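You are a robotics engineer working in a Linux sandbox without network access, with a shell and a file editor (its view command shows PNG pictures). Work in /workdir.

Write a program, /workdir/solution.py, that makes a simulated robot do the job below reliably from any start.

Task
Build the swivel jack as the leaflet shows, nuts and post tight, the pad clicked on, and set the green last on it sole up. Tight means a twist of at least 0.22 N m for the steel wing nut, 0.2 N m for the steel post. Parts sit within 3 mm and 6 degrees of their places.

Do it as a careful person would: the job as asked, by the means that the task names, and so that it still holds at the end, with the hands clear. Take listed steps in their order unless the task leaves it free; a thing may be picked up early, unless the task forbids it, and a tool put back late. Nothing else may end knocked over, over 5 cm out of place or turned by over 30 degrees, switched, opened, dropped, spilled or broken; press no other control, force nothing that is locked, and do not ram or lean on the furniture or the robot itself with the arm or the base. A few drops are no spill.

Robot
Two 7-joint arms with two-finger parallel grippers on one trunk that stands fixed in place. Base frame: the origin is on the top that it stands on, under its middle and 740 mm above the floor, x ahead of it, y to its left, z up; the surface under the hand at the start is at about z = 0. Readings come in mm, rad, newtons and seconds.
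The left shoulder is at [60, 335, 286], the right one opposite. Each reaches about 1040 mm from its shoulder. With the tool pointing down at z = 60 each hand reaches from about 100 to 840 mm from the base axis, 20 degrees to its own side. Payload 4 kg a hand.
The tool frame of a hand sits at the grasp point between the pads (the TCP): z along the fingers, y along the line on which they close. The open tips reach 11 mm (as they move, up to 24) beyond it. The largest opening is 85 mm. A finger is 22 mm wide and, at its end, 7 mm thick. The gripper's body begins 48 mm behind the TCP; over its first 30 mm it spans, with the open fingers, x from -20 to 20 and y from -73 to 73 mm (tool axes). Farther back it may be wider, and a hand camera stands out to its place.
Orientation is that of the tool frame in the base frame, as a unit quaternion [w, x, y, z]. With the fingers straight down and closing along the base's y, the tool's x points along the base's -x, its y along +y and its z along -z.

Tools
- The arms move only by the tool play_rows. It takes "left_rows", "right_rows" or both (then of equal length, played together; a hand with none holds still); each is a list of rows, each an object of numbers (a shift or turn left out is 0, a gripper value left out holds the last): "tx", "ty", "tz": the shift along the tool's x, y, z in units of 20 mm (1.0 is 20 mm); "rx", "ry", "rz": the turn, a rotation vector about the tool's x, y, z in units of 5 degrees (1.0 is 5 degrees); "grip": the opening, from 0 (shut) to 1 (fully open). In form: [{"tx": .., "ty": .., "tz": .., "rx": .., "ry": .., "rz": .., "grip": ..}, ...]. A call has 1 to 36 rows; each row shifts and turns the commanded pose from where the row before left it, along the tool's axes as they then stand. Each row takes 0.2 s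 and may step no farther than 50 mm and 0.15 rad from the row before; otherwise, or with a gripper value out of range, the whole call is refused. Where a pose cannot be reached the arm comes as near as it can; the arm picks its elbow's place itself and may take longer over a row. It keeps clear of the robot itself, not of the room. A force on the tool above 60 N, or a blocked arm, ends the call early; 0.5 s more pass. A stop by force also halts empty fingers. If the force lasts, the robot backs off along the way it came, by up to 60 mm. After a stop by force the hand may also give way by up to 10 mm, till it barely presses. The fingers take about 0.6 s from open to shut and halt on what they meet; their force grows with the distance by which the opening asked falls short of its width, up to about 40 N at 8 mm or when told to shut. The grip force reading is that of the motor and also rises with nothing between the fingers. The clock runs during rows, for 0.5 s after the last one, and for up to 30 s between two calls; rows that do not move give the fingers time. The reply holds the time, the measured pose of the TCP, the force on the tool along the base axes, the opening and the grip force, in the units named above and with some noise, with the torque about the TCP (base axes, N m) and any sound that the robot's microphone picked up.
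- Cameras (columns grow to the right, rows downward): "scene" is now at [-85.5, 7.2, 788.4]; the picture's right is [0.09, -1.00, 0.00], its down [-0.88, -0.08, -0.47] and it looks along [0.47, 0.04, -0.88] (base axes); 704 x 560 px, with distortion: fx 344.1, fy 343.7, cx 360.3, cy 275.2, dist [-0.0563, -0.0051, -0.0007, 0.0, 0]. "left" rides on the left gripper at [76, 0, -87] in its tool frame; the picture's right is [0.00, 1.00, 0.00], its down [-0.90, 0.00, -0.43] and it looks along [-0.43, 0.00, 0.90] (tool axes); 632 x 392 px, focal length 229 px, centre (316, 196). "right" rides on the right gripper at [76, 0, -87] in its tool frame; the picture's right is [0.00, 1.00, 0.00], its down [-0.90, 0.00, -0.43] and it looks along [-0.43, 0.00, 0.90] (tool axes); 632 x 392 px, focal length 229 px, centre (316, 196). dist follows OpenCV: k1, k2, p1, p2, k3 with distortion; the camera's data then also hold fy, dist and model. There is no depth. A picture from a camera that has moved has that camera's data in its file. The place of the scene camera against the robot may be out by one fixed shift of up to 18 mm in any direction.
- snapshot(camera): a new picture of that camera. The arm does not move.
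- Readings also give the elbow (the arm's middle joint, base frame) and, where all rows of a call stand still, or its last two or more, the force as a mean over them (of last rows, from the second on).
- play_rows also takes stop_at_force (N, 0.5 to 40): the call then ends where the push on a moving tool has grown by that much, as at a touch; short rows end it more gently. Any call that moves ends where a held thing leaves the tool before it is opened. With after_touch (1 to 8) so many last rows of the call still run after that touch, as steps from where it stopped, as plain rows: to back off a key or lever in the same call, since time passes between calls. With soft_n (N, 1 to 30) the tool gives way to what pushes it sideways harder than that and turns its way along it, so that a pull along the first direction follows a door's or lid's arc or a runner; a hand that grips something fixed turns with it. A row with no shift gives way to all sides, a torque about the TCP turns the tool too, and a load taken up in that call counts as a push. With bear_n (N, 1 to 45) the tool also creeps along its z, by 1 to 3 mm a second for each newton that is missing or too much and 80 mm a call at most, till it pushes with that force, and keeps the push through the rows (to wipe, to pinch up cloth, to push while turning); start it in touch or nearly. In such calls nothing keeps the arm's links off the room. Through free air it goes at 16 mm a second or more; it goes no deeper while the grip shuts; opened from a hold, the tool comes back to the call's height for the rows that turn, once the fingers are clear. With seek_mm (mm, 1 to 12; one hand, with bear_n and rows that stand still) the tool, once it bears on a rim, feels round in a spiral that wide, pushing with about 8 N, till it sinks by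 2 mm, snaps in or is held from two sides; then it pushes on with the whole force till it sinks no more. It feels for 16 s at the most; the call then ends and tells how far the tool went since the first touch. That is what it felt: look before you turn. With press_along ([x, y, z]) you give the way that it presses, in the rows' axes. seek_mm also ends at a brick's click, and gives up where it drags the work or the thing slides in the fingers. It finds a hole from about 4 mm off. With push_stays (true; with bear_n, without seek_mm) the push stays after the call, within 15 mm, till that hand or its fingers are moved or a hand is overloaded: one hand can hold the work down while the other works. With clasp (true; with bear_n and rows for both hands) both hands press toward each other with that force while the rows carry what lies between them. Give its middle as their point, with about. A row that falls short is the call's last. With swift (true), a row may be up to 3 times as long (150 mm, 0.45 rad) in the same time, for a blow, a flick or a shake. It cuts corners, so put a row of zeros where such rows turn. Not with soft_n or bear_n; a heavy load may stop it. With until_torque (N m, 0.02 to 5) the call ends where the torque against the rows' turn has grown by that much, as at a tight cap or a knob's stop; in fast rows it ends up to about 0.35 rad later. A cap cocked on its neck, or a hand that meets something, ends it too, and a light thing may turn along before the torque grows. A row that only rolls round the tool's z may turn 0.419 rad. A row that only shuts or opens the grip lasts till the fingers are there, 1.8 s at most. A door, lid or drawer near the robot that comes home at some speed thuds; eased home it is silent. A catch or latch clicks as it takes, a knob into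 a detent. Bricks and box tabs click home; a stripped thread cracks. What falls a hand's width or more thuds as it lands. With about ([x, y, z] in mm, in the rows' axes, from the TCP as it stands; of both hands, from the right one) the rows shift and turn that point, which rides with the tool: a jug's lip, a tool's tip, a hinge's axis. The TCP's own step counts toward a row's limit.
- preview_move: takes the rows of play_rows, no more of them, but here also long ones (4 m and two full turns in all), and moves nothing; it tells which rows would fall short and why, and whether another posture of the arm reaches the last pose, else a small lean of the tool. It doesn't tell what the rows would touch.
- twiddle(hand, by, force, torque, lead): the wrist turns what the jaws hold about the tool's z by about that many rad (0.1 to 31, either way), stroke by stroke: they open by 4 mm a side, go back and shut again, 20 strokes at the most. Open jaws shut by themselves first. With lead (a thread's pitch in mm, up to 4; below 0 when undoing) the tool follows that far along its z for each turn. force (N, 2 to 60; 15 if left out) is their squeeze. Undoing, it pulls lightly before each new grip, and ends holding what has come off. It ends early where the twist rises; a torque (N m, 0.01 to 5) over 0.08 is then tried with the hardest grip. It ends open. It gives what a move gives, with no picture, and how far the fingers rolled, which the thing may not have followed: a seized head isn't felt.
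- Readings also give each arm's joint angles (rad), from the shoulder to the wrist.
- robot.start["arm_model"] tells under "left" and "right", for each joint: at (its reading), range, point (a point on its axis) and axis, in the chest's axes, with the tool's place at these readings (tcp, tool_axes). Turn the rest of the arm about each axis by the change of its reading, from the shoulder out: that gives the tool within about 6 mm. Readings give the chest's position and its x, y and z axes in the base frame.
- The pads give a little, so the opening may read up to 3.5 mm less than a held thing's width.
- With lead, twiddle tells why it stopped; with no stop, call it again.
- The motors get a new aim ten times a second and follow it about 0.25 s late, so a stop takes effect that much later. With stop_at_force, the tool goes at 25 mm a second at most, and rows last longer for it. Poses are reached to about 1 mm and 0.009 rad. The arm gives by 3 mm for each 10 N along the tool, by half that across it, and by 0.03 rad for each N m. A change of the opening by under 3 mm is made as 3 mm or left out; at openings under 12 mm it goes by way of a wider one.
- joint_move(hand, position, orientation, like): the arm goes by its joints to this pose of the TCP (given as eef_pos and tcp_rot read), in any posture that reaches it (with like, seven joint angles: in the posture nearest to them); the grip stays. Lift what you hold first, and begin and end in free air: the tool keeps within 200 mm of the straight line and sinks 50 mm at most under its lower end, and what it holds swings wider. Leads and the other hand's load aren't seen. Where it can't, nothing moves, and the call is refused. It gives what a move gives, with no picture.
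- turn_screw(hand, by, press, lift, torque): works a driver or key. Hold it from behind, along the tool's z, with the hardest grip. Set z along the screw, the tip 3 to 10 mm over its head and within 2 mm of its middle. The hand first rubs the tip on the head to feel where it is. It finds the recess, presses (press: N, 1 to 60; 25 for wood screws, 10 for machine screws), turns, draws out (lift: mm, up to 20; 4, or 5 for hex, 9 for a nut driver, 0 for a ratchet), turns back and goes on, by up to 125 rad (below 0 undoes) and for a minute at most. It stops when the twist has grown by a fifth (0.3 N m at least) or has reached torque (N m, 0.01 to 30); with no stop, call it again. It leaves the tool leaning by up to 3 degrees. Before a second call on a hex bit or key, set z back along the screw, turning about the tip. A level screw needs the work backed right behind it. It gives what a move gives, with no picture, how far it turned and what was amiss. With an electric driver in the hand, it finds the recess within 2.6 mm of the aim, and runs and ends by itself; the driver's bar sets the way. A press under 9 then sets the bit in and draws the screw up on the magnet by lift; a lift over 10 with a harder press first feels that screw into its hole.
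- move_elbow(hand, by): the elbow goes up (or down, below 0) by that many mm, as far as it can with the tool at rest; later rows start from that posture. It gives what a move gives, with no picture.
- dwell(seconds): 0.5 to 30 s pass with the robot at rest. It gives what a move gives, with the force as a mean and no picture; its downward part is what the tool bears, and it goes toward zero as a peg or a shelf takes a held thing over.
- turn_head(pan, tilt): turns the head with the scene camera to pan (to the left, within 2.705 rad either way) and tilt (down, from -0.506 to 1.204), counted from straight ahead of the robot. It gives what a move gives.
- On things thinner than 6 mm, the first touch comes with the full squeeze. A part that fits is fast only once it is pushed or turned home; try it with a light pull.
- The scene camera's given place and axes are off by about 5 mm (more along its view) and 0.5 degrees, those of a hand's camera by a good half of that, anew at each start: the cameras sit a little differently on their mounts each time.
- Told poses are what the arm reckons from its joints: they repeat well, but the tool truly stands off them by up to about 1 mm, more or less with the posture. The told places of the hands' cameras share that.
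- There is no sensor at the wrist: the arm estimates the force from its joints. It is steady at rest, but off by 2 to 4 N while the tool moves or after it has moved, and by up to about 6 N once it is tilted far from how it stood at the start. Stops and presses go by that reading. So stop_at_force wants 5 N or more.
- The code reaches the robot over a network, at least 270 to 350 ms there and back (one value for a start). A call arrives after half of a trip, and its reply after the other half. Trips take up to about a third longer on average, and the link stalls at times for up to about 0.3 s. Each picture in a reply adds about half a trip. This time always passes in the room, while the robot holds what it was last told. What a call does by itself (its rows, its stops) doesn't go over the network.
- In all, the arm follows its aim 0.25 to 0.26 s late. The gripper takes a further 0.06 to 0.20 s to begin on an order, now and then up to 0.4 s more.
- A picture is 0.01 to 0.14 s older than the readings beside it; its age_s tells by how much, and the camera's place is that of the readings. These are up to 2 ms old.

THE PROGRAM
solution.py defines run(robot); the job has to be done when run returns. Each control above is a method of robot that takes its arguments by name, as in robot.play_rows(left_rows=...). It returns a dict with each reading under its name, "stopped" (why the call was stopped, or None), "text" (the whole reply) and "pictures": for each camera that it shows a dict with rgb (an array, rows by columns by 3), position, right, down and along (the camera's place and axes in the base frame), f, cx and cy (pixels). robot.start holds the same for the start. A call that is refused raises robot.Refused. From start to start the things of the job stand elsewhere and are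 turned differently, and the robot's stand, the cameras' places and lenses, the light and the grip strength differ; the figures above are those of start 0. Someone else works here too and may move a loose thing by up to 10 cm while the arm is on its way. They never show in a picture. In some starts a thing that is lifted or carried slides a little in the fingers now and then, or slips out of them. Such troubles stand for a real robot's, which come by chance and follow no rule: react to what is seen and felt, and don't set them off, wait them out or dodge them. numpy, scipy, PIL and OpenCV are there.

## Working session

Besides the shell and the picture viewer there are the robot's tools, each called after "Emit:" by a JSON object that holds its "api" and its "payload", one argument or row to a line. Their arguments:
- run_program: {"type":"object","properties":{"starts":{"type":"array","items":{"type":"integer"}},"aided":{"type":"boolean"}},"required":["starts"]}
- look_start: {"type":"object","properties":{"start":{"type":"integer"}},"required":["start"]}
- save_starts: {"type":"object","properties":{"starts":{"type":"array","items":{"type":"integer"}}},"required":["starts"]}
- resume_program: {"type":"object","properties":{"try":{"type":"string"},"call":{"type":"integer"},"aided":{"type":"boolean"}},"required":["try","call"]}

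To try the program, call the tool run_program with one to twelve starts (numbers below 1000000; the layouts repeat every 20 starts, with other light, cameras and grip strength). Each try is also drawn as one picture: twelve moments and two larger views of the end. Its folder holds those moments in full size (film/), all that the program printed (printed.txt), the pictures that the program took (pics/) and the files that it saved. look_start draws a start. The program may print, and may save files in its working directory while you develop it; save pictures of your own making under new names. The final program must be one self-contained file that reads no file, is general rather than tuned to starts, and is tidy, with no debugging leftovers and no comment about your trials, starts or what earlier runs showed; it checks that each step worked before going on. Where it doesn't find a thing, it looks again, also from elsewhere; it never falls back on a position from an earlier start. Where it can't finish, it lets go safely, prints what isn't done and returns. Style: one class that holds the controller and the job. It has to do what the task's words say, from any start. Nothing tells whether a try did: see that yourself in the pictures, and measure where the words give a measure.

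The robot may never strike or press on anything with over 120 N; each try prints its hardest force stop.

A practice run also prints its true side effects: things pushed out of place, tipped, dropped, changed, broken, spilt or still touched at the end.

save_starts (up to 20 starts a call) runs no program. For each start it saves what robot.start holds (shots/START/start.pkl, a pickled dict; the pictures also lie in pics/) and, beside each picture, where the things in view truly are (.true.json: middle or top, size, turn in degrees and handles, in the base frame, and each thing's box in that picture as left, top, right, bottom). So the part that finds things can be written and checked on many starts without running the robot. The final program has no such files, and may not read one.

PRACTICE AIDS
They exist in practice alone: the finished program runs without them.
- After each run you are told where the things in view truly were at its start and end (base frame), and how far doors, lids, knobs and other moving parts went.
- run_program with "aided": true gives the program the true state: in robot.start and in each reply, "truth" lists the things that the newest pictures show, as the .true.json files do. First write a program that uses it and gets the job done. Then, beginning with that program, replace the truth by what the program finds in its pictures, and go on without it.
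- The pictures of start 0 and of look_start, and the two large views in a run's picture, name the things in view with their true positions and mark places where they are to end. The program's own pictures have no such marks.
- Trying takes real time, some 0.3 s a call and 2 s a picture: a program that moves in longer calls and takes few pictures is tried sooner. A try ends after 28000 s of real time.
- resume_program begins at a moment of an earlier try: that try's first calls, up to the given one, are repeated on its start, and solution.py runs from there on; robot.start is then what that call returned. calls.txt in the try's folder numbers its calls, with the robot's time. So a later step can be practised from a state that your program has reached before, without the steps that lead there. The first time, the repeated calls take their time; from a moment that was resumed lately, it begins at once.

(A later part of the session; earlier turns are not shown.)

```bash
cd /workdir && cat src/k_build.py && cat src/b_kit.py
```

```text
    def meeting_place(self):
        """In the air between the arms, with the last on its side and its sole toward the right hand."""
        seats = [pose((450, y, 300), (-90, 0, 0)) @ spin(yaw) @ pose((45, 0, -55)) for y in (90, 20, 160) for yaw in (0, 180)]
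        return self.place(lambda: seats, keyed=360, drop=50, slant=180)

    def hand_over(self, plan, place):
        """Passes the last to the other hand, which takes it by the sole. Returns the seat for that grip, or None."""
        giver, taker, thing = plan.hand, partner(plan.hand), self.held[plan.hand]
        if not self.travel(giver, plan.seat @ inverse(thing.in_hand)) or not self.holding(giver):
            return None
        views = [self.look(giver)]
        T = fit(thing.shape, self.tool(giver) @ thing.in_hand, views, (3, 3, 3, 3, 3, 3), (8, 6, 4, 3, 2))
        options = []
        for yaw in (0, 180):
            grip = pose((-28, 0, 14), (0, 0, yaw))
            landing = self.landing(taker, thing, place, grip, WAIST, T @ grip)
            if landing:
                options.append((landing[0] + strain_at(taker, T @ grip) + overwound(taker, T @ grip), grip, landing[1]))
        if not options:
            return None
        _, grip, seat = min(options, key=lambda option: option[0])
        if not self.travel(taker, T @ grip @ pose((0, 0, -80)), [T @ grip], FULLY_OPEN):
            return None
        T = fit(thing.shape, T, [*views, self.look(taker)], (3, 3, 3, 3, 3, 3), (8, 6, 4, 3, 2))
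        self.glide(taker, T @ grip, 5, stop_at_force=10)
        self.set_opening(taker, 0)
        if abs(self.width(taker) - WAIST) > 8:
            self.set_opening(taker, FULLY_OPEN)
            self.glide(taker, self.aimed[taker] @ pose((0, 0, -80)))
            return None
        self.held[giver] = None
        self.note_held(taker, thing, inverse(self.tool(taker)) @ T, self.look(taker))
        self.set_opening(giver, FULLY_OPEN)
        self.glide(giver, self.aimed[giver] @ pose((0, 0, -70)))
        T = fit(thing.shape, T, [self.look(giver)], (3, 3, 0.7, 1.5, 1.5, 1.5), (8, 6, 4, 3, 2), axes=T[:3, :3])
        self.note_held(taker, thing, inverse(self.tool(taker)) @ T, self.look(taker))
        self.park(giver)
        return seat

    def sight_last(self, hand, place, goal):
        """The last hides the jack from its own hand's camera, so the other hand looks at both from two sides."""
        last, pin, views = self.held[hand], place.on, []
        for yaws in ([45, 55, 65], [95, 85, 105]):
            view = self.look_at(partner(hand), apply(pin.T, (0, 0, 70)), yaws, 240, (-70, -55))
            if view and self.refit_bed(view):
                self.refit(view, pin)
                view.pin = pin.T
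                views.append(view)
            elif view:
                self.find_bed_again(partner(hand))
        self.make_way(hand)
        for view in views:
            view.T = shifted(view.T, (pin.T - view.pin)[:3, 3])
        shape, tool, sole = last.shape, self.tool(hand), self.look(hand)
        others = [*self.obstacles(), (hand_shape(WAIST).in_view, tool)]
        poses = [fit(shape, tool @ pose(turn=(0, pivot, 0)) @ last.in_hand, [*views, sole], (5, 1, 5, 1, 8, 1),
                     (10, 7, 5, 4, 3, 2, 2), others, tool[:3, :3]) for pivot in (0, 6, -6, 12, -12, 20, -20)]
        T = max(poses, key=lambda T: edge_support(shape, T, views, others))
        T = fit(shape, T, views, (2, 2, 0.3, 0.01, 0.01, 0.01), (3, 2, 2), others)
        seen = edge_support(shape, T, views, others) > 0.2
        if seen:
            last.in_hand = inverse(tool) @ T
        return seen

    def ease_on(self, hand, place, goal):
        """Lowers the last onto its pin without feeling for it, since a push would swing it round in the fingers."""
        self.lower(hand, goal, place.entry, -0.7, 8)
        return self.height_over(hand, goal) < 11 and self.holding(hand)

    def rests_on_jack(self, last, hand, T):
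        """Looks whether the last has stayed as it was set. It is not touched again once it has been let go."""
        view = self.look_at(hand, apply(T, last.shape.middle), distance=300) or self.look(hand)
        last.T = fit(last.shape, T, [view], (3, 3, 1.5, 1.5, 1.5, 3), (8, 6, 4, 3, 2))
        if max(gap(last.T, T)) > 6 or self.likeness(last.shape, last.T, [view], ()) < last.shape.least:
            raise RuntimeError("the last was not seen to sit on the jack")
        last.built, last.on_bed = True, inverse(self.bed.T) @ last.T
        return True

    def set_last(self, place):
        near = None
        for _ in range(3):
            thing, plan = self.fetch("last", self.meeting_place(), near)
            seat = self.hand_over(plan, place)
            if seat is not None and self.deliver(partner(plan.hand), seat, place):
                return thing
            near = apply(thing.T, thing.shape.middle)
        raise RuntimeError("the last could not be set on the jack")

    def build(self):
        """The leaflet's steps, in its order."""
        self.survey()
        bed, screwed = self.bed, dict(slant=1, sweep=180, drop=7.5, fine=True, fix=self.screw_on)
        self.fit_part("index block", self.place_on(bed, INDEX, 0, 10, 12, keyed=180))
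        foot = self.fit_part("spindle foot", self.place_on(bed, SPINDLE, 0, 10, 24, keyed=180))
        studs = [self.thread_tip(bed, SPINDLE, y, STUD_TOP) for y in (-STUD, STUD)]
        for stud in studs:
            self.fit_part("washer", self.place_on(stud, 0, 0, 20, 13, drop=6.5, fine=True, fix=self.start_in))
        for stud in studs:
            self.fit_part("wing nut", self.place_on(stud, 0, 0, 24, 9, **screwed))
        self.fit_part("bearing ring", self.place_on(foot, 0, 0, 28, 39))
        arm = self.fit_part("swivel arm", self.place_on(foot, 0, 0, 36, 31, keyed=360))
        self.fit_part("collar", self.place_on(foot, 0, 0, 50, 17))
        self.fit_part("index pin", self.place_on(arm, INDEX - SPINDLE, 0, 20, 30, drop=20, fix=self.start_in,
                                                 finish=self.lock_arm))
        post = self.fit_part("post", self.place_on(self.thread_tip(foot, 0, 0, SPINDLE_TOP), 0, 0, 58, 8, **screwed))
        pin = self.fit_part("brass pin", self.place_on(post, 0, 0, 72, 14, fine=True))
        for name, z in (("sleeve", 50), ("spacer", 108), ("spacer", 118), ("saddle", 128)):
            saddle = self.fit_part(name, self.place_on(arm, ROD - SPINDLE, 0, z, 138 - z))
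        self.fit_part("pad", self.place_on(saddle, 0, 0, 144, 6, fine=True, finish=self.click_on))
        sole_up = pose((-LAST_HOLE, 0, LAST_HEIGHT), (180, 0, 0))
        self.set_last(self.place_on(pin, 0, 0, 86, 28, sole_up, keyed=360, tries=10, sight=self.sight_last,
                                    fix=self.ease_on, finish=self.rests_on_jack))

    def work(self):
        """Does the job as far as it can, says what is left of it, and clears the hands."""
        try:
            self.build()
            print("The jack is built and the last sits on it." + " The pad was pressed but not heard to snap." * (not self.snapped))
        except Exception as trouble:
            built = [thing.name for thing in self.built()]
            left = [name for name in KINDS if built.count(name) < 1 + (name in PAIRS)]
            print(f"Stopped because {trouble}. Not fitted: {', '.join(left)}.")
        for hand in HANDS:
            self.put_down(hand)
            self.park(hand)
# ---------------------------------------------------------------- the kit

WOOD, GREY, TEAL, GREEN, GOLD, RED = range(6)
UPRIGHT, LYING, UPSIDE_DOWN = (0, 0, 0), (0, 90, 0), (0, 180, 0)
SPINDLE, STUD, INDEX, ROD = -70, 53, 18, 70
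BOARD_TOP, BED_LEVEL, STUD_TOP, SPINDLE_TOP = 12, 14, 33.2, 57
LEAD, TIGHT = 1.3, 0.28


def across(low, high, width, x=0, yaw=None, depth=None, slant=57):
    """A hold on an upright line of a part: from any side, or with the jaws closing along y turned by yaw."""
    return Record(frame=pose((x, 0, (low + high) / 2), (0, 0, yaw or 0)), length=high - low, width=width,
                  step=15 if yaw is None else 180, depth=depth or min(15, (high - low) / 2 + 6), slant=slant)


def end_to_end(radius, height):
    """A hold on both ends of a round part that lies with its x downward."""
    frame = pose((0, 0, height / 2), (0, -90, 0)) @ spin(90)
    return Record(frame=frame, length=1.4 * radius, width=height, step=180, depth=radius + 3, slant=57)


def on_edge(x, y, height, side, depth=3):
    """A hold on the top and the underside of a part that has fallen over, with the side at that heading up."""
    frame = pose((x, y, height / 2), (0, 0, side + 90)) @ pose(turn=(90, 0, 0))
    return Record(frame=frame, length=20, width=height, step=180, depth=depth, slant=57)


def kind(shape, holds=(), rests=(UPRIGHT,), period=0, **more):
    """A sort of part, with the ways in which it can be held and in which it usually rests on a flat floor.

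    period: the turn about its z after which it looks the same again; 0 if it is round.
    reversible: it is the same either way up.
    tumbles, edge_holds: how else it may rest after a fall, and how it can then be held to be stood up.
    twin: a turn about its middle after which only its holes tell how it lies.
    leans: angles from which it tips upright when it is let go.
    least: the likeness at which it counts as seen.
    """
    usual = dict(reversible=False, tumbles=(), edge_holds=[], twin=None, leans=(0,), least=0.16)
    shape = Record(**vars(shape), **{**usual, **more}, holds=holds, usual_rests=rests, period=period)
    shape.rests, shape.colour = (*rests, *shape.tumbles), shape.solids[0].colour
    coloured = np.vstack([piece.corners for piece in shape.solids if piece.colour == shape.colour])
    shape.body = (coloured.min(0) + coloured.max(0)) / 2
    return shape


def tumbled(shape, T):
    """Whether the part, flat on its floor, rests in a way that it only comes to by a fall."""
    erect = abs(T[2, 2]) if shape.reversible else T[2, 2]
    return all(abs(erect - pose(turn=rest)[2, 2]) > 0.1 for rest in shape.usual_rests)


def tube(colour, outer, inner, height, **more):
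    shape = model([(colour, turned((outer, 0), (outer, height)))], [(0, 0, inner, 0, height)])
    holds = [across(0, height, 2 * outer)] + (height > 2 * outer) * [end_to_end(outer, height)]
    return kind(shape, holds, reversible=True, **more)


def last_shape():
    """The last on its sole with the toe along x: level slices of the heel, upright ones of the forefoot."""
    def rounded_end(z, end, length, wide):
        a = np.radians(np.arange(-90, 91, 15))
        return np.c_[end + length * (1 - np.cos(a)), wide * np.sin(a), np.full(len(a), z)]

    def neck(z):
        return [rounded_end(z, -100, 32, 21.2), rounded_end(z, -7.3, -42, 21.2)]

    def forefoot(x, middle, wide, low, high):
        side = (0.94, 0), (1, 0.25), (0.96, 0.55), (0.83, 0.8), (0.59, 0.97)
        return [(x, middle + sign * wide * y, low + (high - low) * z) for y, z in side for sign in (-1, 1)]

    heel = [rounded_end(*row) for row in ((0, -107.2, 31, 28.1), (9, -110.7, 32, 29.8), (24, -112, 31, 28.7),
                                          (42, -109.8, 33.5, 27), (65, -104.6, 36.5, 24.7), (65, 7.3, -42, 24.2))]
    front = [forefoot(*row) for row in (
        (-45, 0, 28.9, 0, 58), (-20, 0, 30.3, 0, 71), (0, 0, 33.7, 0, 58), (14, 0, 36.5, 0, 51), (30, 0, 39.1, 0, 45),
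        (48, 0.6, 39.7, 0, 41.5), (64, 1.2, 38.5, 0.8, 36), (80, 2, 34, 2, 32.3), (95, 3, 25.8, 4.5, 29.8),
        (105, 3.6, 15.9, 6.8, 27.7), (111, 4, 4.2, 8.4, 23))]
    pieces = heel + neck(87) + front[:1], neck(84) + neck(LAST_HEIGHT), front[:3], front[2:5], front[4:]
    return model([(GREEN, np.vstack(piece)) for piece in pieces], [(LAST_HOLE, 0, 5.4, None, LAST_HEIGHT)], step=3)


LAST_HOLE, LAST_HEIGHT, WAIST = -64.7, 109, 66
WING = [(7, 2.4), (11.3, 2.4), (18, 10.4), (19, 17.5), (16.4, 20.7), (11.5, 20.5), (7, 11.7)]
ON_HUB, ON_BOTH_WINGS, ON_ONE_WING = (90, 0, 0), (121, 0, 0), ((89.1, -14.9, 14.9), (89.1, 14.9, -14.9))
LABEL = np.array([(45, -64.6, 10), (115.6, -64.6, 10), (115.6, -50.1, 10), (45, -50.1, 10)])
BED = kind(model(
    [(GREY, slab(250, 140, 10, 2))]
    + [(GREY, turned((4, 10), (4, STUD_TOP - 2), (3, STUD_TOP), x=SPINDLE, y=y)) for y in (-STUD, STUD)]
    + [(GREY, turned((3, 10), (3, 19.5), (1.7, 21.5), x=INDEX, y=y)) for y in (-38, 38)],
    marks=[(LABEL[:, :2], 10)], step=3), period=360)
THREAD_TIP = model([(GREY, turned((4, -7), (4, -2), (3, 0)))], marks=[(disc(3)[::2], 0)], step=1)
KINDS = {
    "last": kind(
        last_shape(), [across(86, 109, 45.5, -48, 0)], period=360, least=0.08,
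        tumbles=((95.4, -7.9, 0), (-95.4, -7.9, 0))),
    "swivel arm": kind(
        model([(TEAL, prism([disc(20), disc(15, 140)], 0, 14)), (GREY, turned((5, 14), (5, 100), (3.5, 102), x=140))],
              [(0, 0, 8.4, 0, 14), (88, 0, 4.2, 0, 14)]),
        [across(0, 14, 35.5, 64, 0)], period=360, leans=(0, 30, 36),
        tumbles=((90, 3.2, 0), (-90, 3.2, 0)), edge_holds=[on_edge(70, 0, 14, side) for side in (90, -90)]),
    "spindle foot": kind(
        model([(TEAL, prism([disc(15, 0, -STUD), box((-26, 26), (-11, 11), (0,))[:, :2], disc(15, 0, STUD)], 0, 10)),
               (TEAL, turned((20, 10), (20, 18))), (GREY, turned((8, 18), (8, 46.5), (6.5, 48))),
               (GREY, turned((4, 48), (4, SPINDLE_TOP - 2), (3, SPINDLE_TOP)))],
              [(0, y, 4.5, 0, 10) for y in (-STUD, STUD)]),
        [across(0, 10, 52, 0, 90)], period=180, leans=(0, 36, 48),
        tumbles=((0, 116, 0),), edge_holds=[on_edge(0, y, 10, side, -3) for y in (35, -35) for side in (0, 180)]),
    "saddle": kind(
        model([(TEAL, turned((12.5, 0), (12.5, 12))), (TEAL, turned((18, 12), (18, 16))),
               (TEAL, turned((5.75, 16), (5.75, 22)))], [(0, 0, 5.5, 0, None)]),
        [across(11, 17, 36, depth=12)], tumbles=((0, 65.4, 0), UPSIDE_DOWN), leans=(0, 25)),
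    "pad": kind(
        model([(RED, turned((16.7, 0), (17.6, 0.9), (17.6, 11.1), (16.7, 12)))], [(0, 0, 6.2, 0, None)]),
        [across(0, 12, 36)], tumbles=(LYING,), twin=UPSIDE_DOWN, leans=(0, 30)),
    "index pin": kind(
        model([(RED, turned((6.75, 38), (9, 44), (9, 50), (7, 52))), (RED, turned((8, 30), (8, 33), (6.75, 38))),
               (GREY, turned((3, 0), (4, 1.5), (4, 30)))]),
        [across(42, 52, 18), end_to_end(6, 52)], (UPRIGHT, LYING), leans=(), least=0.1),
    "bearing ring": tube(GOLD, 19.6, 8.4, 8, tumbles=(LYING,)),
    "spacer": tube(GOLD, 12.2, 5.5, 10, tumbles=(LYING,)),
    "brass pin": kind(
        model([(GOLD, turned((4.2, 0), (5, 1), (5, 41), (4.2, 42)))]),
        [across(22, 42, 10), end_to_end(5, 42)], (UPRIGHT, LYING), reversible=True),
    "index block": kind(
        model([(GREY, slab(24, 100, 26, 3))], [(0, y, 3.2 if abs(y) > 20 else 4.25, 0, 26) for y in range(-38, 39, 19)]),
        [across(2, 26, 24, 0, 90)], period=180, reversible=True, leans=(0, 27, 32),
        twin=LYING, edge_holds=[on_edge(0, 0, 26, side, 1) for side in (0, 180)]),
    "collar": tube(GREY, 15.7, 8.5, 8, tumbles=(LYING,)),
    "sleeve": tube(GREY, 11, 5.5, 58, rests=(UPRIGHT, LYING)),
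    "post": kind(
        model([(GREY, turned((12.7, 0), (12.7, 28)))], [(0, 0, 4.9, None, 28), (0, 0, 3.8, 0, None)]),
        [across(6, 28, 25.4), end_to_end(12.7, 28)], (UPRIGHT, LYING), twin=UPSIDE_DOWN),
    "wing nut": kind(
        model([(GREY, turned((8.2, 0), (8.2, 9.8)))]
              + [(GREY, [(sign * x, y, z) for x, z in WING for y in (-1.8, 1.8)]) for sign in (-1, 1)],
              [(0, 0, 4.1, 0, 9.8)], step=1.5),
        [across(14, 21, 38, 0, 90, depth=12, slant=35)], (UPRIGHT, ON_BOTH_WINGS, ON_HUB, *ON_ONE_WING),
        period=180, leans=(0, 24, 36), least=0.2),
    "washer": tube(GREY, 11, 4.3, 4),
}
PAIRS, PLATES = ("spacer", "wing nut", "washer"), ("bed", "spindle foot", "index block", "swivel arm")

# What surrounds the bed, from the board's top under its middle. Parts can rest on the first three.
TAG = (-350, -72)
BOARD = model([(WOOD, box((-419, 419), (-82.5, 226), (-12, 0)))], step=50)
RACK = model([(WOOD, box((-380, -364), (-46, 45), (0, 8)))], step=50)
HOLDER = model([(WOOD, box((168, 268), (169, 205), (0, 18)))], step=50)
LEAFLET = model([(GREY, [(x, y, z) for x in (-225, 225) for y, z in ((234, -12), (379, 240), (420, 240), (420, -12))]),
                 (GREY, box((-900, 900), (420, 500), (-12, 900)))], step=500)
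FLANNEL = model([(RED, box((434, 700), (-100, 110), (-12, 28)))], step=500)
TRUNK = model([(GREY, turned((58, 0), (58, 136), sides=12)), (GREY, box((-66, 85), (-32, 43), (64, 136))),
               (GREY, turned((53, 136), (53, 800), sides=12))]
              + [(GREY, turned((52, 0), (52, 340), x=60, y=y, sides=12)) for y in (-335, 335)], step=500)
```

```bash
cd /workdir && sed -n 295,375p src/i_put.py; cat dev/ed.py
```

```text
    def click_on(self, pad, hand, T):
        """Presses the pad onto its peg with the shut fingertips, harder and harder until it is heard to snap."""
        height = 0
        for again in (False, True, True):
            if self.snapped:
                break
            if again:
                self.line_up(hand, T)
            top = pose(apply(T, (0, 0, 12 + finger_tip(0))), upright(self.aimed[hand])[:3, :3])
            self.set_opening(hand, 0)
            self.lower(hand, top, 9, -4, 7)
            height = self.height_over(hand, top)
            for force in (15, 28, 45) if abs(height) < 2.5 else ():
                if not self.snapped:
                    self.press(hand, force)
                if not self.snapped and force == 45:
                    self.rise(hand, -2.5, 1)
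            self.glide(hand, shifted(top, 50 * UP), 15)
            self.set_opening(hand, 50)
        return abs(height) < 2.5 and self.seated(pad, hand, T)

    def lock_arm(self, pin, hand, T):
        """Takes the index pin from above and swings the arm with it, until it sinks into the block's middle hole."""
        arm = next(thing for thing in self.things if thing.name == "swivel arm")
        home = pose((SPINDLE, 0, 36))
        grips = [(hand, pose((INDEX - SPINDLE, 0, 42 + finger_tip(18))) @ pointing_down(yaw)) for hand in HANDS for yaw in (0, 180)]
        grips.sort(key=lambda pair: strain_at(pair[0], arm.T @ pair[1]) + overwound(pair[0], arm.T @ pair[1])
                   + 0.5 * (pair[0] != hand))
        pin.T = T
        for hand, grip in grips:
            self.make_way(hand)
            if not self.travel(hand, shifted(arm.T @ grip, 55 * UP), [shifted(arm.T @ grip, -16 * UP)], FULLY_OPEN):
                continue
            view = self.look(hand)
            self.refit_bed(view)
            self.refit(view, arm)
            swivel = yaw_between(self.bed.T, arm.T)
            arc = [self.bed.T @ home @ spin(turn) @ grip for turn in np.linspace(swivel, 0, 2 + int(abs(swivel) / 3))]
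            goal = shifted(arc[-1], -16 * UP)
            self.follow(hand, between(self.aimed[hand], arc[0], 5), 45, stop_at_force=9)
            self.set_opening(hand, 0)
            if self.width(hand) > 10:
                self.follow(hand, arc[1:] + between(arc[-1], goal, 2), stop_at_force=9)
                if self.height_over(hand, goal) > 8:
                    self.press(hand, 10, seek_mm=3)
                self.set_opening(hand, 30)
            self.rise(hand, 60)
            if self.seated(pin, hand, self.bed.T @ pose((INDEX, 0, 20))):
                arm.on_bed = home
                self.move_bed(self.bed.T)
                return True
        return False

    def let_go(self, hand, rise):
        thing = self.held[hand]
        thing.T = self.settled(thing.shape, self.levelled(thing.shape, self.tool(hand) @ thing.in_hand))
        thing.hand, thing.views, self.held[hand] = None, [], None
        self.set_opening(hand, thing.width + 9)
        if abs(self.aimed[hand][2, 1]) > 0.6:  # one finger is under the thing
            self.glide(hand, drawn_up(self.aimed[hand], 45), 4)
        self.rise(hand, rise)

    def lift(self, hand, by):
        """Lifts what the hand holds, or lets go of it if it turns out to be stuck fast."""
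        start = self.aimed[hand]
        if self.glide(hand, shifted(start, by * UP), 5, stop_at_force=14):
            if self.holding(hand) and self.height_over(hand, start) < 10:
                self.glide(hand, start, 5)
                self.let_go(hand, 30)
            self.rise(hand, by, 5)

    def seated(self, thing, hand, T):
        """Looks, if need be from another side, whether the thing sits at T, and if so counts it as built."""
        shape, thing.on_bed = thing.shape, inverse(self.bed.T) @ T
        for again in (False, True):
            view = self.look_at(hand, T[:3, 3], distance=200 + shape.radius) if again else self.look(hand)
            if view is not None:
                thing.built = True
                self.refit_bed(view)
                self.refit(view, thing)
                support = edge_support(shape, thing.T, [view], self.obstacles(thing))
def sub(f,a,b,n=1):
    f='/workdir/'+f; s=open(f).read(); assert s.count(a)>=1,(f,a); assert n!=1 or s.count(a)==1,(f,a,s.count(a)); open(f,'w').write(s.replace(a,b))
def span(f,a,b,new):
    f='/workdir/'+f; s=open(f).read(); i=s.index(a); j=s.index(b,i) if b else len(s); open(f,'w').write(s[:i]+new+s[j:])
A,K,C,D,E,G,H,I,B=('src/'+n+'.py' for n in 'a_geo b_kit c_vis d_find e_arm g_class h_job i_put k_build'.split())
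```

```bash
cd /workdir && cat src/g_class.py
```

```text
class JackBuilder:
    """The controller for both arms, and the job. A step that cannot be done raises RuntimeError."""

    def __init__(self, robot):
        self.robot, self.reading = robot, robot.start
        self.mount = {camera: np.eye(4) for camera in (*HANDS, "scene")}
        self.wood = {}
        self.fixtures = [(TRUNK, np.eye(4))]
        self.bed, self.things = None, []
        self.held = dict.fromkeys(HANDS)
        self.aimed = {hand: self.tool(hand) for hand in HANDS}
        self.shunned, self.empty, self.snapped = [], [], False

    # ------------------------------------------------------------ readings and moves

    def tool(self, hand):
        turn = Rotation.from_quat(np.roll(self.reading[hand + "_tcp_rot"], -1))
        return pose(self.reading[hand + "_eef_pos"], turn.as_matrix())

    def width(self, hand):
        return self.reading[hand + "_gripper_width"]

    def force(self, hand):
        return np.array(self.reading[hand + "_wrist_force"])

    def call(self, control, **arguments):
        """Runs a control of the robot; returns why it was stopped or refused, if it was."""
        try:
            self.reading = getattr(self.robot, control)(**arguments)
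        except self.robot.Refused as refusal:
            return f"refused: {refusal}"
        if "hand" in arguments:
            self.aimed[arguments["hand"]] = self.tool(arguments["hand"])
        self.snapped |= "snap" in str(self.reading.get("heard"))
        return self.reading["stopped"]

    def follow(self, hand, way, opening=None, **options):
        """Moves the tool through the poses and keeps track of the commanded one, on which rows build."""
        for first in range(0, len(way), 36):
            leg = [self.aimed[hand], *way[first:first + 36]]
            rows = rows_through(leg)
            if opening is not None:
                rows[0]["grip"] = float(np.clip(opening / FULLY_OPEN, 0, 1))
            stopped = self.call("play_rows", **{hand + "_rows": rows}, **options)
            stopped = stopped or "out of reach" in self.reading["text"] and "out of reach"
            now = self.tool(hand)
            if stopped and "on the row's line" in stopped:
                self.aimed[hand] = min((T for A, B in zip(leg, leg[1:]) for T in between(A, B, 0.2, 0.5)),
                                       key=lambda T: sum(gap(T, now)))
            elif "bear_n" in options and not stopped:
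                drawn = now if "seek_mm" in options else leg[-1]
                self.aimed[hand] = shifted(drawn, ((now - drawn)[2, 3] - GIVE * self.force(hand)[2]) * UP)
            elif stopped or max(gap(leg[-1], now)) > 25:
                self.aimed[hand] = now
            else:
                free = not options and max(gap(leg[0], leg[-1])) > 8
                self.aimed[hand] = part_way(leg[-1], now, 0.4 * free)
            if stopped:
                if "left the tool" in stopped:
                    self.holding(hand)
                return stopped
        return None

    def glide(self, hand, goal, step=20.0, **options):
        return self.follow(hand, between(self.aimed[hand], goal, step), **options)

    def rise(self, hand, by, step=20.0):
        return self.glide(hand, shifted(self.aimed[hand], by * UP), step)

    def set_opening(self, hand, width):
        self.follow(hand, [self.aimed[hand]], width)

    def obstacles(self, *but):
        return self.fixtures + [(thing.shape, thing.T) for thing in self.things
                                if thing.hand is None and not any(thing is other for other in but)]

    def room(self, hand, T, enough):
        """The clearance of the hand, with what it holds, if it stood at T."""
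        others, thing, other = self.obstacles(), self.held[hand], partner(hand)
        others.append((hand_shape(self.width(other)), self.tool(other)))
        if self.held[other]:
            others.append((self.held[other].shape, self.tool(other) @ self.held[other].in_hand))
        least = clearance(hand_shape(self.width(hand)), T, others, enough)
        return min(least, clearance(thing.shape, T @ thing.in_hand, others, enough)) if thing else least

    def routes(self, hand, goal):
        """Clear ways to the goal, the lowest first."""
        start, heavy = self.aimed[hand], self.held[hand] and self.held[hand].shape.radius > 100
        at_ends = min(self.room(hand, T, 30) for T in (start, goal))
        at_ends = min(at_ends - 1, 0.7 * at_ends)
        heights = 0, *max(start[2, 3], goal[2, 3]) + np.array([0, 35, 70, 120, 180, 250])
        for erect, height, detour in product((True, False), heights, (0, 130)):
            way = course(hand, start, goal, height, detour, (25.0, 5.0) if heavy else (45.0, 8.0), erect)
            if all(strain_at(hand, T) < np.inf and self.room(hand, T, 21) >= min(20, at_ends + min(
                    np.linalg.norm((T - end)[:2, 3]) for end in (start, goal)) / 8) for T in way[1:]):
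                yield way

    def in_reach(self, hand, way):
        """Whether the arm, from its present posture, follows the whole way."""
        stride = -(-len(way) // 36)
        rows = rows_through([*way[:-1:stride], way[-1]])
        try:
            return "every row is in reach" in self.robot.preview_move(**{hand + "_rows": rows})["text"]
        except self.robot.Refused:
            return False

    def go(self, hand, goal, then=(), opening=None):
        for way in islice(self.routes(hand, goal), 3):
            if self.in_reach(hand, [*way, goal, *then]):
                return not self.follow(hand, way[1:] or way, opening) and max(gap(self.tool(hand), goal)) < 5
        return False

    def travel(self, hand, goal, then=(), opening=None):
        """Goes through free air to the goal, in a posture that also reaches the poses `then`."""
        self.untwist(hand, 2.3)
        self.raise_elbow(hand)
        return (self.go(hand, goal, then, opening) or self.unroll(hand) and self.go(hand, goal, then, opening)
                or self.untwist(hand, 1.4) and self.go(hand, goal, then, opening))

    def unroll(self, hand):
        """Turns a wrist that is near the end of its roll back toward the middle."""
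        roll = self.reading[hand + "_joint angles"][6] * (1 if hand == "left" else -1)
        way = rolled(self.aimed[hand], -75 * np.sign(roll), 15)
        return abs(roll) > 2.2 and all(self.room(hand, T, 11) > 10 for T in way) and not self.follow(hand, way)

    def raise_elbow(self, hand, beyond=80):
        """Lifts an elbow that has swung far to the side."""
        way = unit(wrist_of(self.tool(hand)) - SHOULDERS[hand])
        elbow = self.reading[hand + "_elbow"] - SHOULDERS[hand]
        out = elbow - elbow @ way * way
        sunk = np.linalg.norm(out) * np.hypot(*way[:2]) - out[2]
        if sunk > beyond:
            self.call("move_elbow", hand=hand, by=float(sunk))

    def untwist(self, hand, beyond):
        """Brings an arm whose shoulder or wrist is wound up beyond that angle back into its plain posture.

        The joints are moved where the upper arm is nearly upright and the wrist nearly straight.
        """
        joints = self.reading[hand + "_joint angles"]
        if max(abs(joints[0]), abs(joints[2]), abs(joints[4]) + 0.7 * (joints[5] < 0)) < beyond:
            return False
        T = parked(hand, 550, 330, -42)
        joints, strain = postures(hand, T)
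        return any(self.go(hand, S) for S in (T, *(parked(hand, aside=aside) for aside in (48, 20, -5)))) and not self.call(
            "joint_move", hand=hand, position=T[:3, 3].tolist(), like=joints[strain.argmin()].tolist(),
            orientation=np.roll(Rotation.from_matrix(T[:3, :3]).as_quat(), 1).tolist())

    def park(self, hand):
        if gap(self.tool(hand), parked(hand))[0] > 30 and self.travel(hand, parked(hand)):
            if self.untwist(hand, 1.8):
                self.go(hand, parked(hand))
            self.raise_elbow(hand, 10)

    def make_way(self, hand):
        self.park(partner(hand))

    # ------------------------------------------------------------ looking

    def view_of(self, camera, picture):
        rgb, centre = np.ascontiguousarray(picture["rgb"]), np.array([picture["cx"], picture["cy"]]) - 0.5
        axes = np.column_stack([picture["right"], picture["down"], picture["along"]])
        told = pose(picture["position"], Rotation.from_matrix(axes).as_matrix())
        if "dist" in picture:
            lens = np.array([[picture["f"], 0, centre[0]], [0, picture["f"], centre[1]], [0, 0, 1]])
            rgb = cv2.undistort(rgb, lens, np.array(picture["dist"], float))
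        view = Record(told=told, T=told @ self.mount[camera], f=picture["f"], centre=centre, chroma=chroma(rgb),
                      tones=cv2.GaussianBlur(np.sqrt(rgb.astype(np.float32) / 255), (0, 0), 0.6))
        fingers = np.zeros(rgb.shape[:2], np.uint8)
        if camera in HANDS:
            paint(fingers, hand_shape(self.width(camera)).in_view, self.tool(camera), view, value=1)
        view.free = cv2.dilate(fingers, np.ones((5, 5), np.uint8)) == 0
        view.plates = view.bare = np.zeros_like(view.free)
        if camera not in self.wood:
            self.wood[camera] = wood_tint(view)
        view.colours = colours_of(view.chroma - self.wood[camera])
        return view

    def look(self, camera):
        return self.view_of(camera, self.robot.snapshot(camera=camera)["pictures"][camera])

    def look_at(self, hand, point, yaws=None, distance=270.0, leans=(-20, 0, -35, 15)):
        """A view of the point from one of these sides, or None if the hand gets to none."""
        now = yaw_between(pointing_down(0), self.tool(hand))
        options = []
        for (i, yaw), (k, lean) in product(enumerate(yaws or now + np.array([0, 30, -30, 60, -60, 100, -100, 180])),
                                           enumerate(leans)):
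            T = viewing(point, yaw, lean, distance)
            options.append((strain_at(hand, T) + 0.3 * i + 0.3 * k + 9 * (abs(winding(hand, T)) > 155), T))
        options = [T for cost, T in sorted(options, key=lambda option: option[0])
                   if cost < np.inf and self.room(hand, T, 25) >= 25]
        for T in options[:3]:
            if self.travel(hand, T, opening=None if self.held[hand] else FULLY_OPEN):
                return self.look(hand)
        return None

    def pinpoint(self, hand, shape, T, view, others):
        """The shape's pose near T in this view, and the camera's own share in it.

        That share turns with the hand, so a second view after a quarter turn tells it from the true place.
        """
        start, first, slack = self.aimed[hand], self.tool(hand), (2, 2, 0.01, 0.01, 0.01, 0.01)
        T = fit(shape, T, [view], slack, (4, 3, 2, 2), others())
        sides = [twisted(start, 0, turn * UP, T[:3, 3]) for turn in (90, -90)]
        if not any(self.go(hand, side) for side in sorted(sides, key=lambda side: abs(winding(hand, side)))):
            return T, np.zeros(3)
        second = fit(shape, T, [self.look(hand)], slack, (4, 3, 2, 2), others())
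        turn = spin(yaw_between(first, self.tool(hand)))[:2, :2]
        share = np.r_[np.linalg.solve(np.eye(2) - turn, (T - second)[:2, 3]), 0]
        self.go(hand, start)
        return T, share * (np.linalg.norm(share) < 3.5)

    def floor_under(self, points, margin=0.0, sunk=False):
        """The height of the bench, the board or whatever else bears at each point."""
        level = np.zeros(len(points))
        plates = [(thing.shape, thing.T) for thing in self.built() if thing.name in PLATES]
        for shape, T in plates + self.fixtures[1:3 if sunk else 4]:
            piece = shape.solids[0]
            local = apply(inverse(T), points) * (1, 1, 0) + piece.corners.mean(0) * UP
            level = np.maximum(level, (distance_to(piece, local) < margin) * (T[2, 3] + piece.corners[:, 2].max()))
        return level

    def settled(self, shape, T):
        """T lowered or raised until the shape rests on what is under it."""
        points = apply(T, shape.skin)
        in_holder = shape is KINDS["brass pin"] and tilt_of(T) < 10
        return shifted(T, (self.floor_under(points, -1.0, in_holder) - points[:, 2]).max() * UP)

    def likeness(self, shape, T, views, others):
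        """How well colour and edges in the views speak for the shape at T, from 0 to 1."""
        colour = [colour_match(shape, T, view, evidence_of(view, shape.colour, others), 1)[0] for view in views]
        return np.mean(colour) * edge_support(shape, T, views, others) if views else 0.0

    def showing(self, shape, T, views, others, count=3):
        """The nearest of the views that show most of the shape."""
        points = apply(T, shape.skin[::7])
        scored = [(np.linalg.norm(view.T[:3, 3] - T[:3, 3]) / share ** 2, view) for view in views
                  for share in [unhidden(view, points, others).mean()] if share > 0.45]
        return [view for _, view in sorted(scored, key=lambda pair: pair[0])[:count]]

    def measure(self, shape, T, views, others, thorough=False):
        """The likeness and the pose of a loose part near T: flat on its floor, or else leaning."""
        flat, others = T, in_the_way(shape, T, views, others)
        for reaches in ((6, 4), (3, 2, 2)):
            flat = self.settled(shape, self.levelled(shape, flat))
            flat = fit(shape, flat, views, (9, 9, 0.1, 0.1, 0.1, 20), reaches, others)
        found = [((0.9 if tumbled(shape, flat) else 1.1) * self.likeness(shape, flat, views, others), flat)]
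        if len(views) > 1 or shape.radius > 50:
            starts = [T]
            if thorough:
                starts += [self.settled(shape, twisted(flat, 0, spin(way)[:3, 0] * lean * 25 / max(25, shape.radius / 2),
                                                       apply(flat, shape.middle)))
                           for way in range(0, 360, 90) for lean in (28, 58)]
            for start in starts:
                leaning = fit(shape, start, views, (9, 9, 6, 20, 20, 20), (7, 5, 4, 3, 2, 2), others)
                resting, level = self.settled(shape, leaning), self.levelled(shape, leaning)
                turned_over = shape.twin and gap(level, flat)[1] > 60
                if gap(resting, leaning)[0] < 3.5 and gap(level, leaning)[1] > 4 and not turned_over:
                    found.append((self.likeness(shape, leaning, views, others), resting))
        return max(found, key=lambda pair: pair[0])

    @staticmethod
    def levelled(shape, T):
        """T tipped into the nearest way in which the shape rests on a flat floor."""
        own = [pose(turn=rest)[2, :3] for rest in (*shape.rests, shape.twin or UPRIGHT)] + [-UP] * shape.reversible
        ups = [T[:3, :3] @ up for up in own]
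        if not shape.period:
            ups = [up[2] * T[:3, 2] + abs(up[0]) * unit(UP - T[2, 2] * T[:3, 2]) for up in own]
        elif shape.period == 180:
            ups += [T[:3, :3] @ (up * (-1, -1, 1)) for up in own]
        return twisted(T, 0, tip_over(max(ups, key=lambda up: up[2]), UP), apply(T, shape.middle))

    def guesses(self, shape, view, evidence, pixel):
        """The likeliest poses of the shape over a patch of its colour, for each way in which it may rest."""
        best = []
        for rest in shape.rests:
            span, found = shape.period if rest in (UPRIGHT, UPSIDE_DOWN) else 180 if shape.reversible else 360, []
            for yaw in range(0, max(span, 1), 20 if shape.radius < 40 else 10):
                T = spin(yaw) @ pose(turn=rest)
                for _ in range(2):
                    centre = apply(T, shape.body)
                    T = self.settled(shape, shifted(T, on_level(view, pixel, centre[2]) - centre))
                centre = apply(T, shape.body)
                at, depth = project(view, centre)
                score, shift = colour_match(shape, T, view, evidence, int(min(shape.radius, 30) * view.f / depth))
                found.append((score, shifted(T, on_level(view, at + shift, centre[2]) - centre)))
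            found.sort(key=lambda pair: -pair[0])
            best += [(score - 0.1 * k, T) for k, (score, T) in enumerate(found[:2]) if score > 0.3]
        return [T for score, T in best if score > max(score for score, _ in best) - 0.2]

    def candidates(self, names, views, others):
        """Likely poses of parts of one colour, best first, as (likeness in one view, name, pose)."""
        patches, tried, found = [], [], []
        for view in views:
            evidence = evidence_of(view, KINDS[names[0]].colour, others)
            for pixel, area in blobs(view, evidence):
                at = on_level(view, pixel, 20)
                if 50 < area < 30000 and (np.abs(at[:2] - (300, 110)) < (360, 640)).all():
                    patches.append((np.linalg.norm(at - view.T[:3, 3]) / area ** 0.25, at, area, pixel, view, evidence))
        for _, at, area, pixel, view, evidence in sorted(patches, key=lambda patch: patch[0]):
            if sum(np.linalg.norm(at - earlier) < 25 for earlier in tried) < 2:
                tried.append(at)
                for name in dict.fromkeys(names):
                    shape = KINDS[name]
                    for T in self.guesses(shape, view, evidence, pixel) if 0.1 < area / shape.radius ** 2 < 7 else ():
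                        T = fit(shape, T, [view], (9, 9, 0.1, 0.1, 0.1, 20), (5, 3, 2))
                        score = colour_match(shape, T, view, evidence, 1)[0] * edge_support(shape, T, [view], others)
                        found.append((score * (0.5 if tumbled(shape, T) else 1), name, T))
        return sorted(found, key=lambda entry: -entry[0])

    def doubt(self, shape, at):
        """Shadows on the bed and the print on the board's tag look like steel; nor is a spot trusted that felt empty."""
        local = apply(inverse(self.bed.T), at)[:2]
        deceptive = (np.abs(local) < (125, 70)).all() or shape.radius < 35 and (np.abs(local - TAG) < (62, 16)).all()
        misses = sum(np.linalg.norm(at - spot) < 25 for spot in self.empty)
        return 0.1 * (shape.colour == GREY and deceptive) + 0.06 * misses

    def spot(self, names, views, strictness=1.0):
        """Adds the named parts to the known things wherever the views show them."""
        for colour in (GREEN, TEAL, RED, GOLD, GREY):
            wanted, others, patches = [name for name in names if KINDS[name].colour == colour], self.obstacles(), []
            for score, name, T in self.candidates(wanted, views, others) if wanted else ():
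                shape, at = KINDS[name], apply(T, KINDS[name].middle)
                rivals = [patch for patch in patches if np.linalg.norm(patch.at - at) < 20 + shape.radius / 3]
                seen = self.showing(shape, T, views, others) if score > shape.least / 3 else []
                if seen and len(rivals) < 4 and not any(patch.score > max(0.4, 1.5 * score) for patch in rivals):
                    score, T = self.measure(shape, T, seen, others)
                    patches.append(Record(name=name, shape=shape, T=T, at=at, views=seen, score=score))
            for patch in sorted(patches, key=lambda patch: -patch.score):
                taken = any(distance_to(piece, apply(inverse(thing.T), patch.at)) < 5 for thing in self.things
                            if thing.hand is None and not thing.built for piece in thing.shape.solids)
                if patch.name in wanted and patch.score > patch.shape.least / 3 and not taken:
                    if patch.score < 0.35:
                        patch.score, patch.T = self.measure(patch.shape, patch.T, patch.views, others, True)
                    if patch.score > strictness * patch.shape.least + self.doubt(patch.shape, patch.at):
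                        wanted.remove(patch.name)
                        self.things = [thing for thing in self.things if thing.name != patch.name or thing.score]
                        self.things.append(Record(**vars(patch), hand=None, built=False))

    def built(self):
        return [thing for thing in self.things if thing.built]

    def missing(self):
        known = [thing.name for thing in self.things if thing.score]
        return [name for name in KINDS for _ in range(1 + (name in PAIRS) - known.count(name))]

    def find_bed(self, view):
        """The bed's pose from the patch of its size and colour, or None."""
        evidence, found = evidence_of(view, GREY, ()), [(0.12, None)]
        for pixel, area in blobs(view, evidence):
            if 15000 < area < 70000:
                turns = [shifted(spin(yaw), on_level(view, pixel, BED_LEVEL + 10) - 10 * UP) for yaw in range(0, 180, 10)]
                T = max(turns, key=lambda T: colour_match(BED, T, view, evidence)[0])
                for end in (0, 180):
                    T = fit(BED, T @ spin(end), [view], (30, 30, 0.1, 0.1, 0.1, 10), (12, 8, 5, 3, 2))
                    label = project(view, apply(T, [(x, -58, 10) for x in range(50, 112, 4)]))[0]
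                    shine = cv2.remap(view.tones, *label.T[:, None].astype(np.float32), cv2.INTER_LINEAR).mean()
                    found.append((self.likeness(BED, T, [view], ()) + 0.2 * (shine - 0.7), T))
        return max(found, key=lambda pair: pair[0])[1]

    def set_out(self, T):
        """Lays out the bed and what stands around it."""
        self.bed = Record(name="bed", shape=BED, T=T, score=1.0, hand=None, built=True)
        self.things = [self.bed]
        board = pose(T[:3, 3] + (BOARD_TOP - BED_LEVEL) * UP, (0, 0, heading(T[:3, 0])))
        self.fixtures = [(TRUNK, np.eye(4))] + [(shape, board) for shape in (BOARD, RACK, HOLDER, LEAFLET, FLANNEL)]
```

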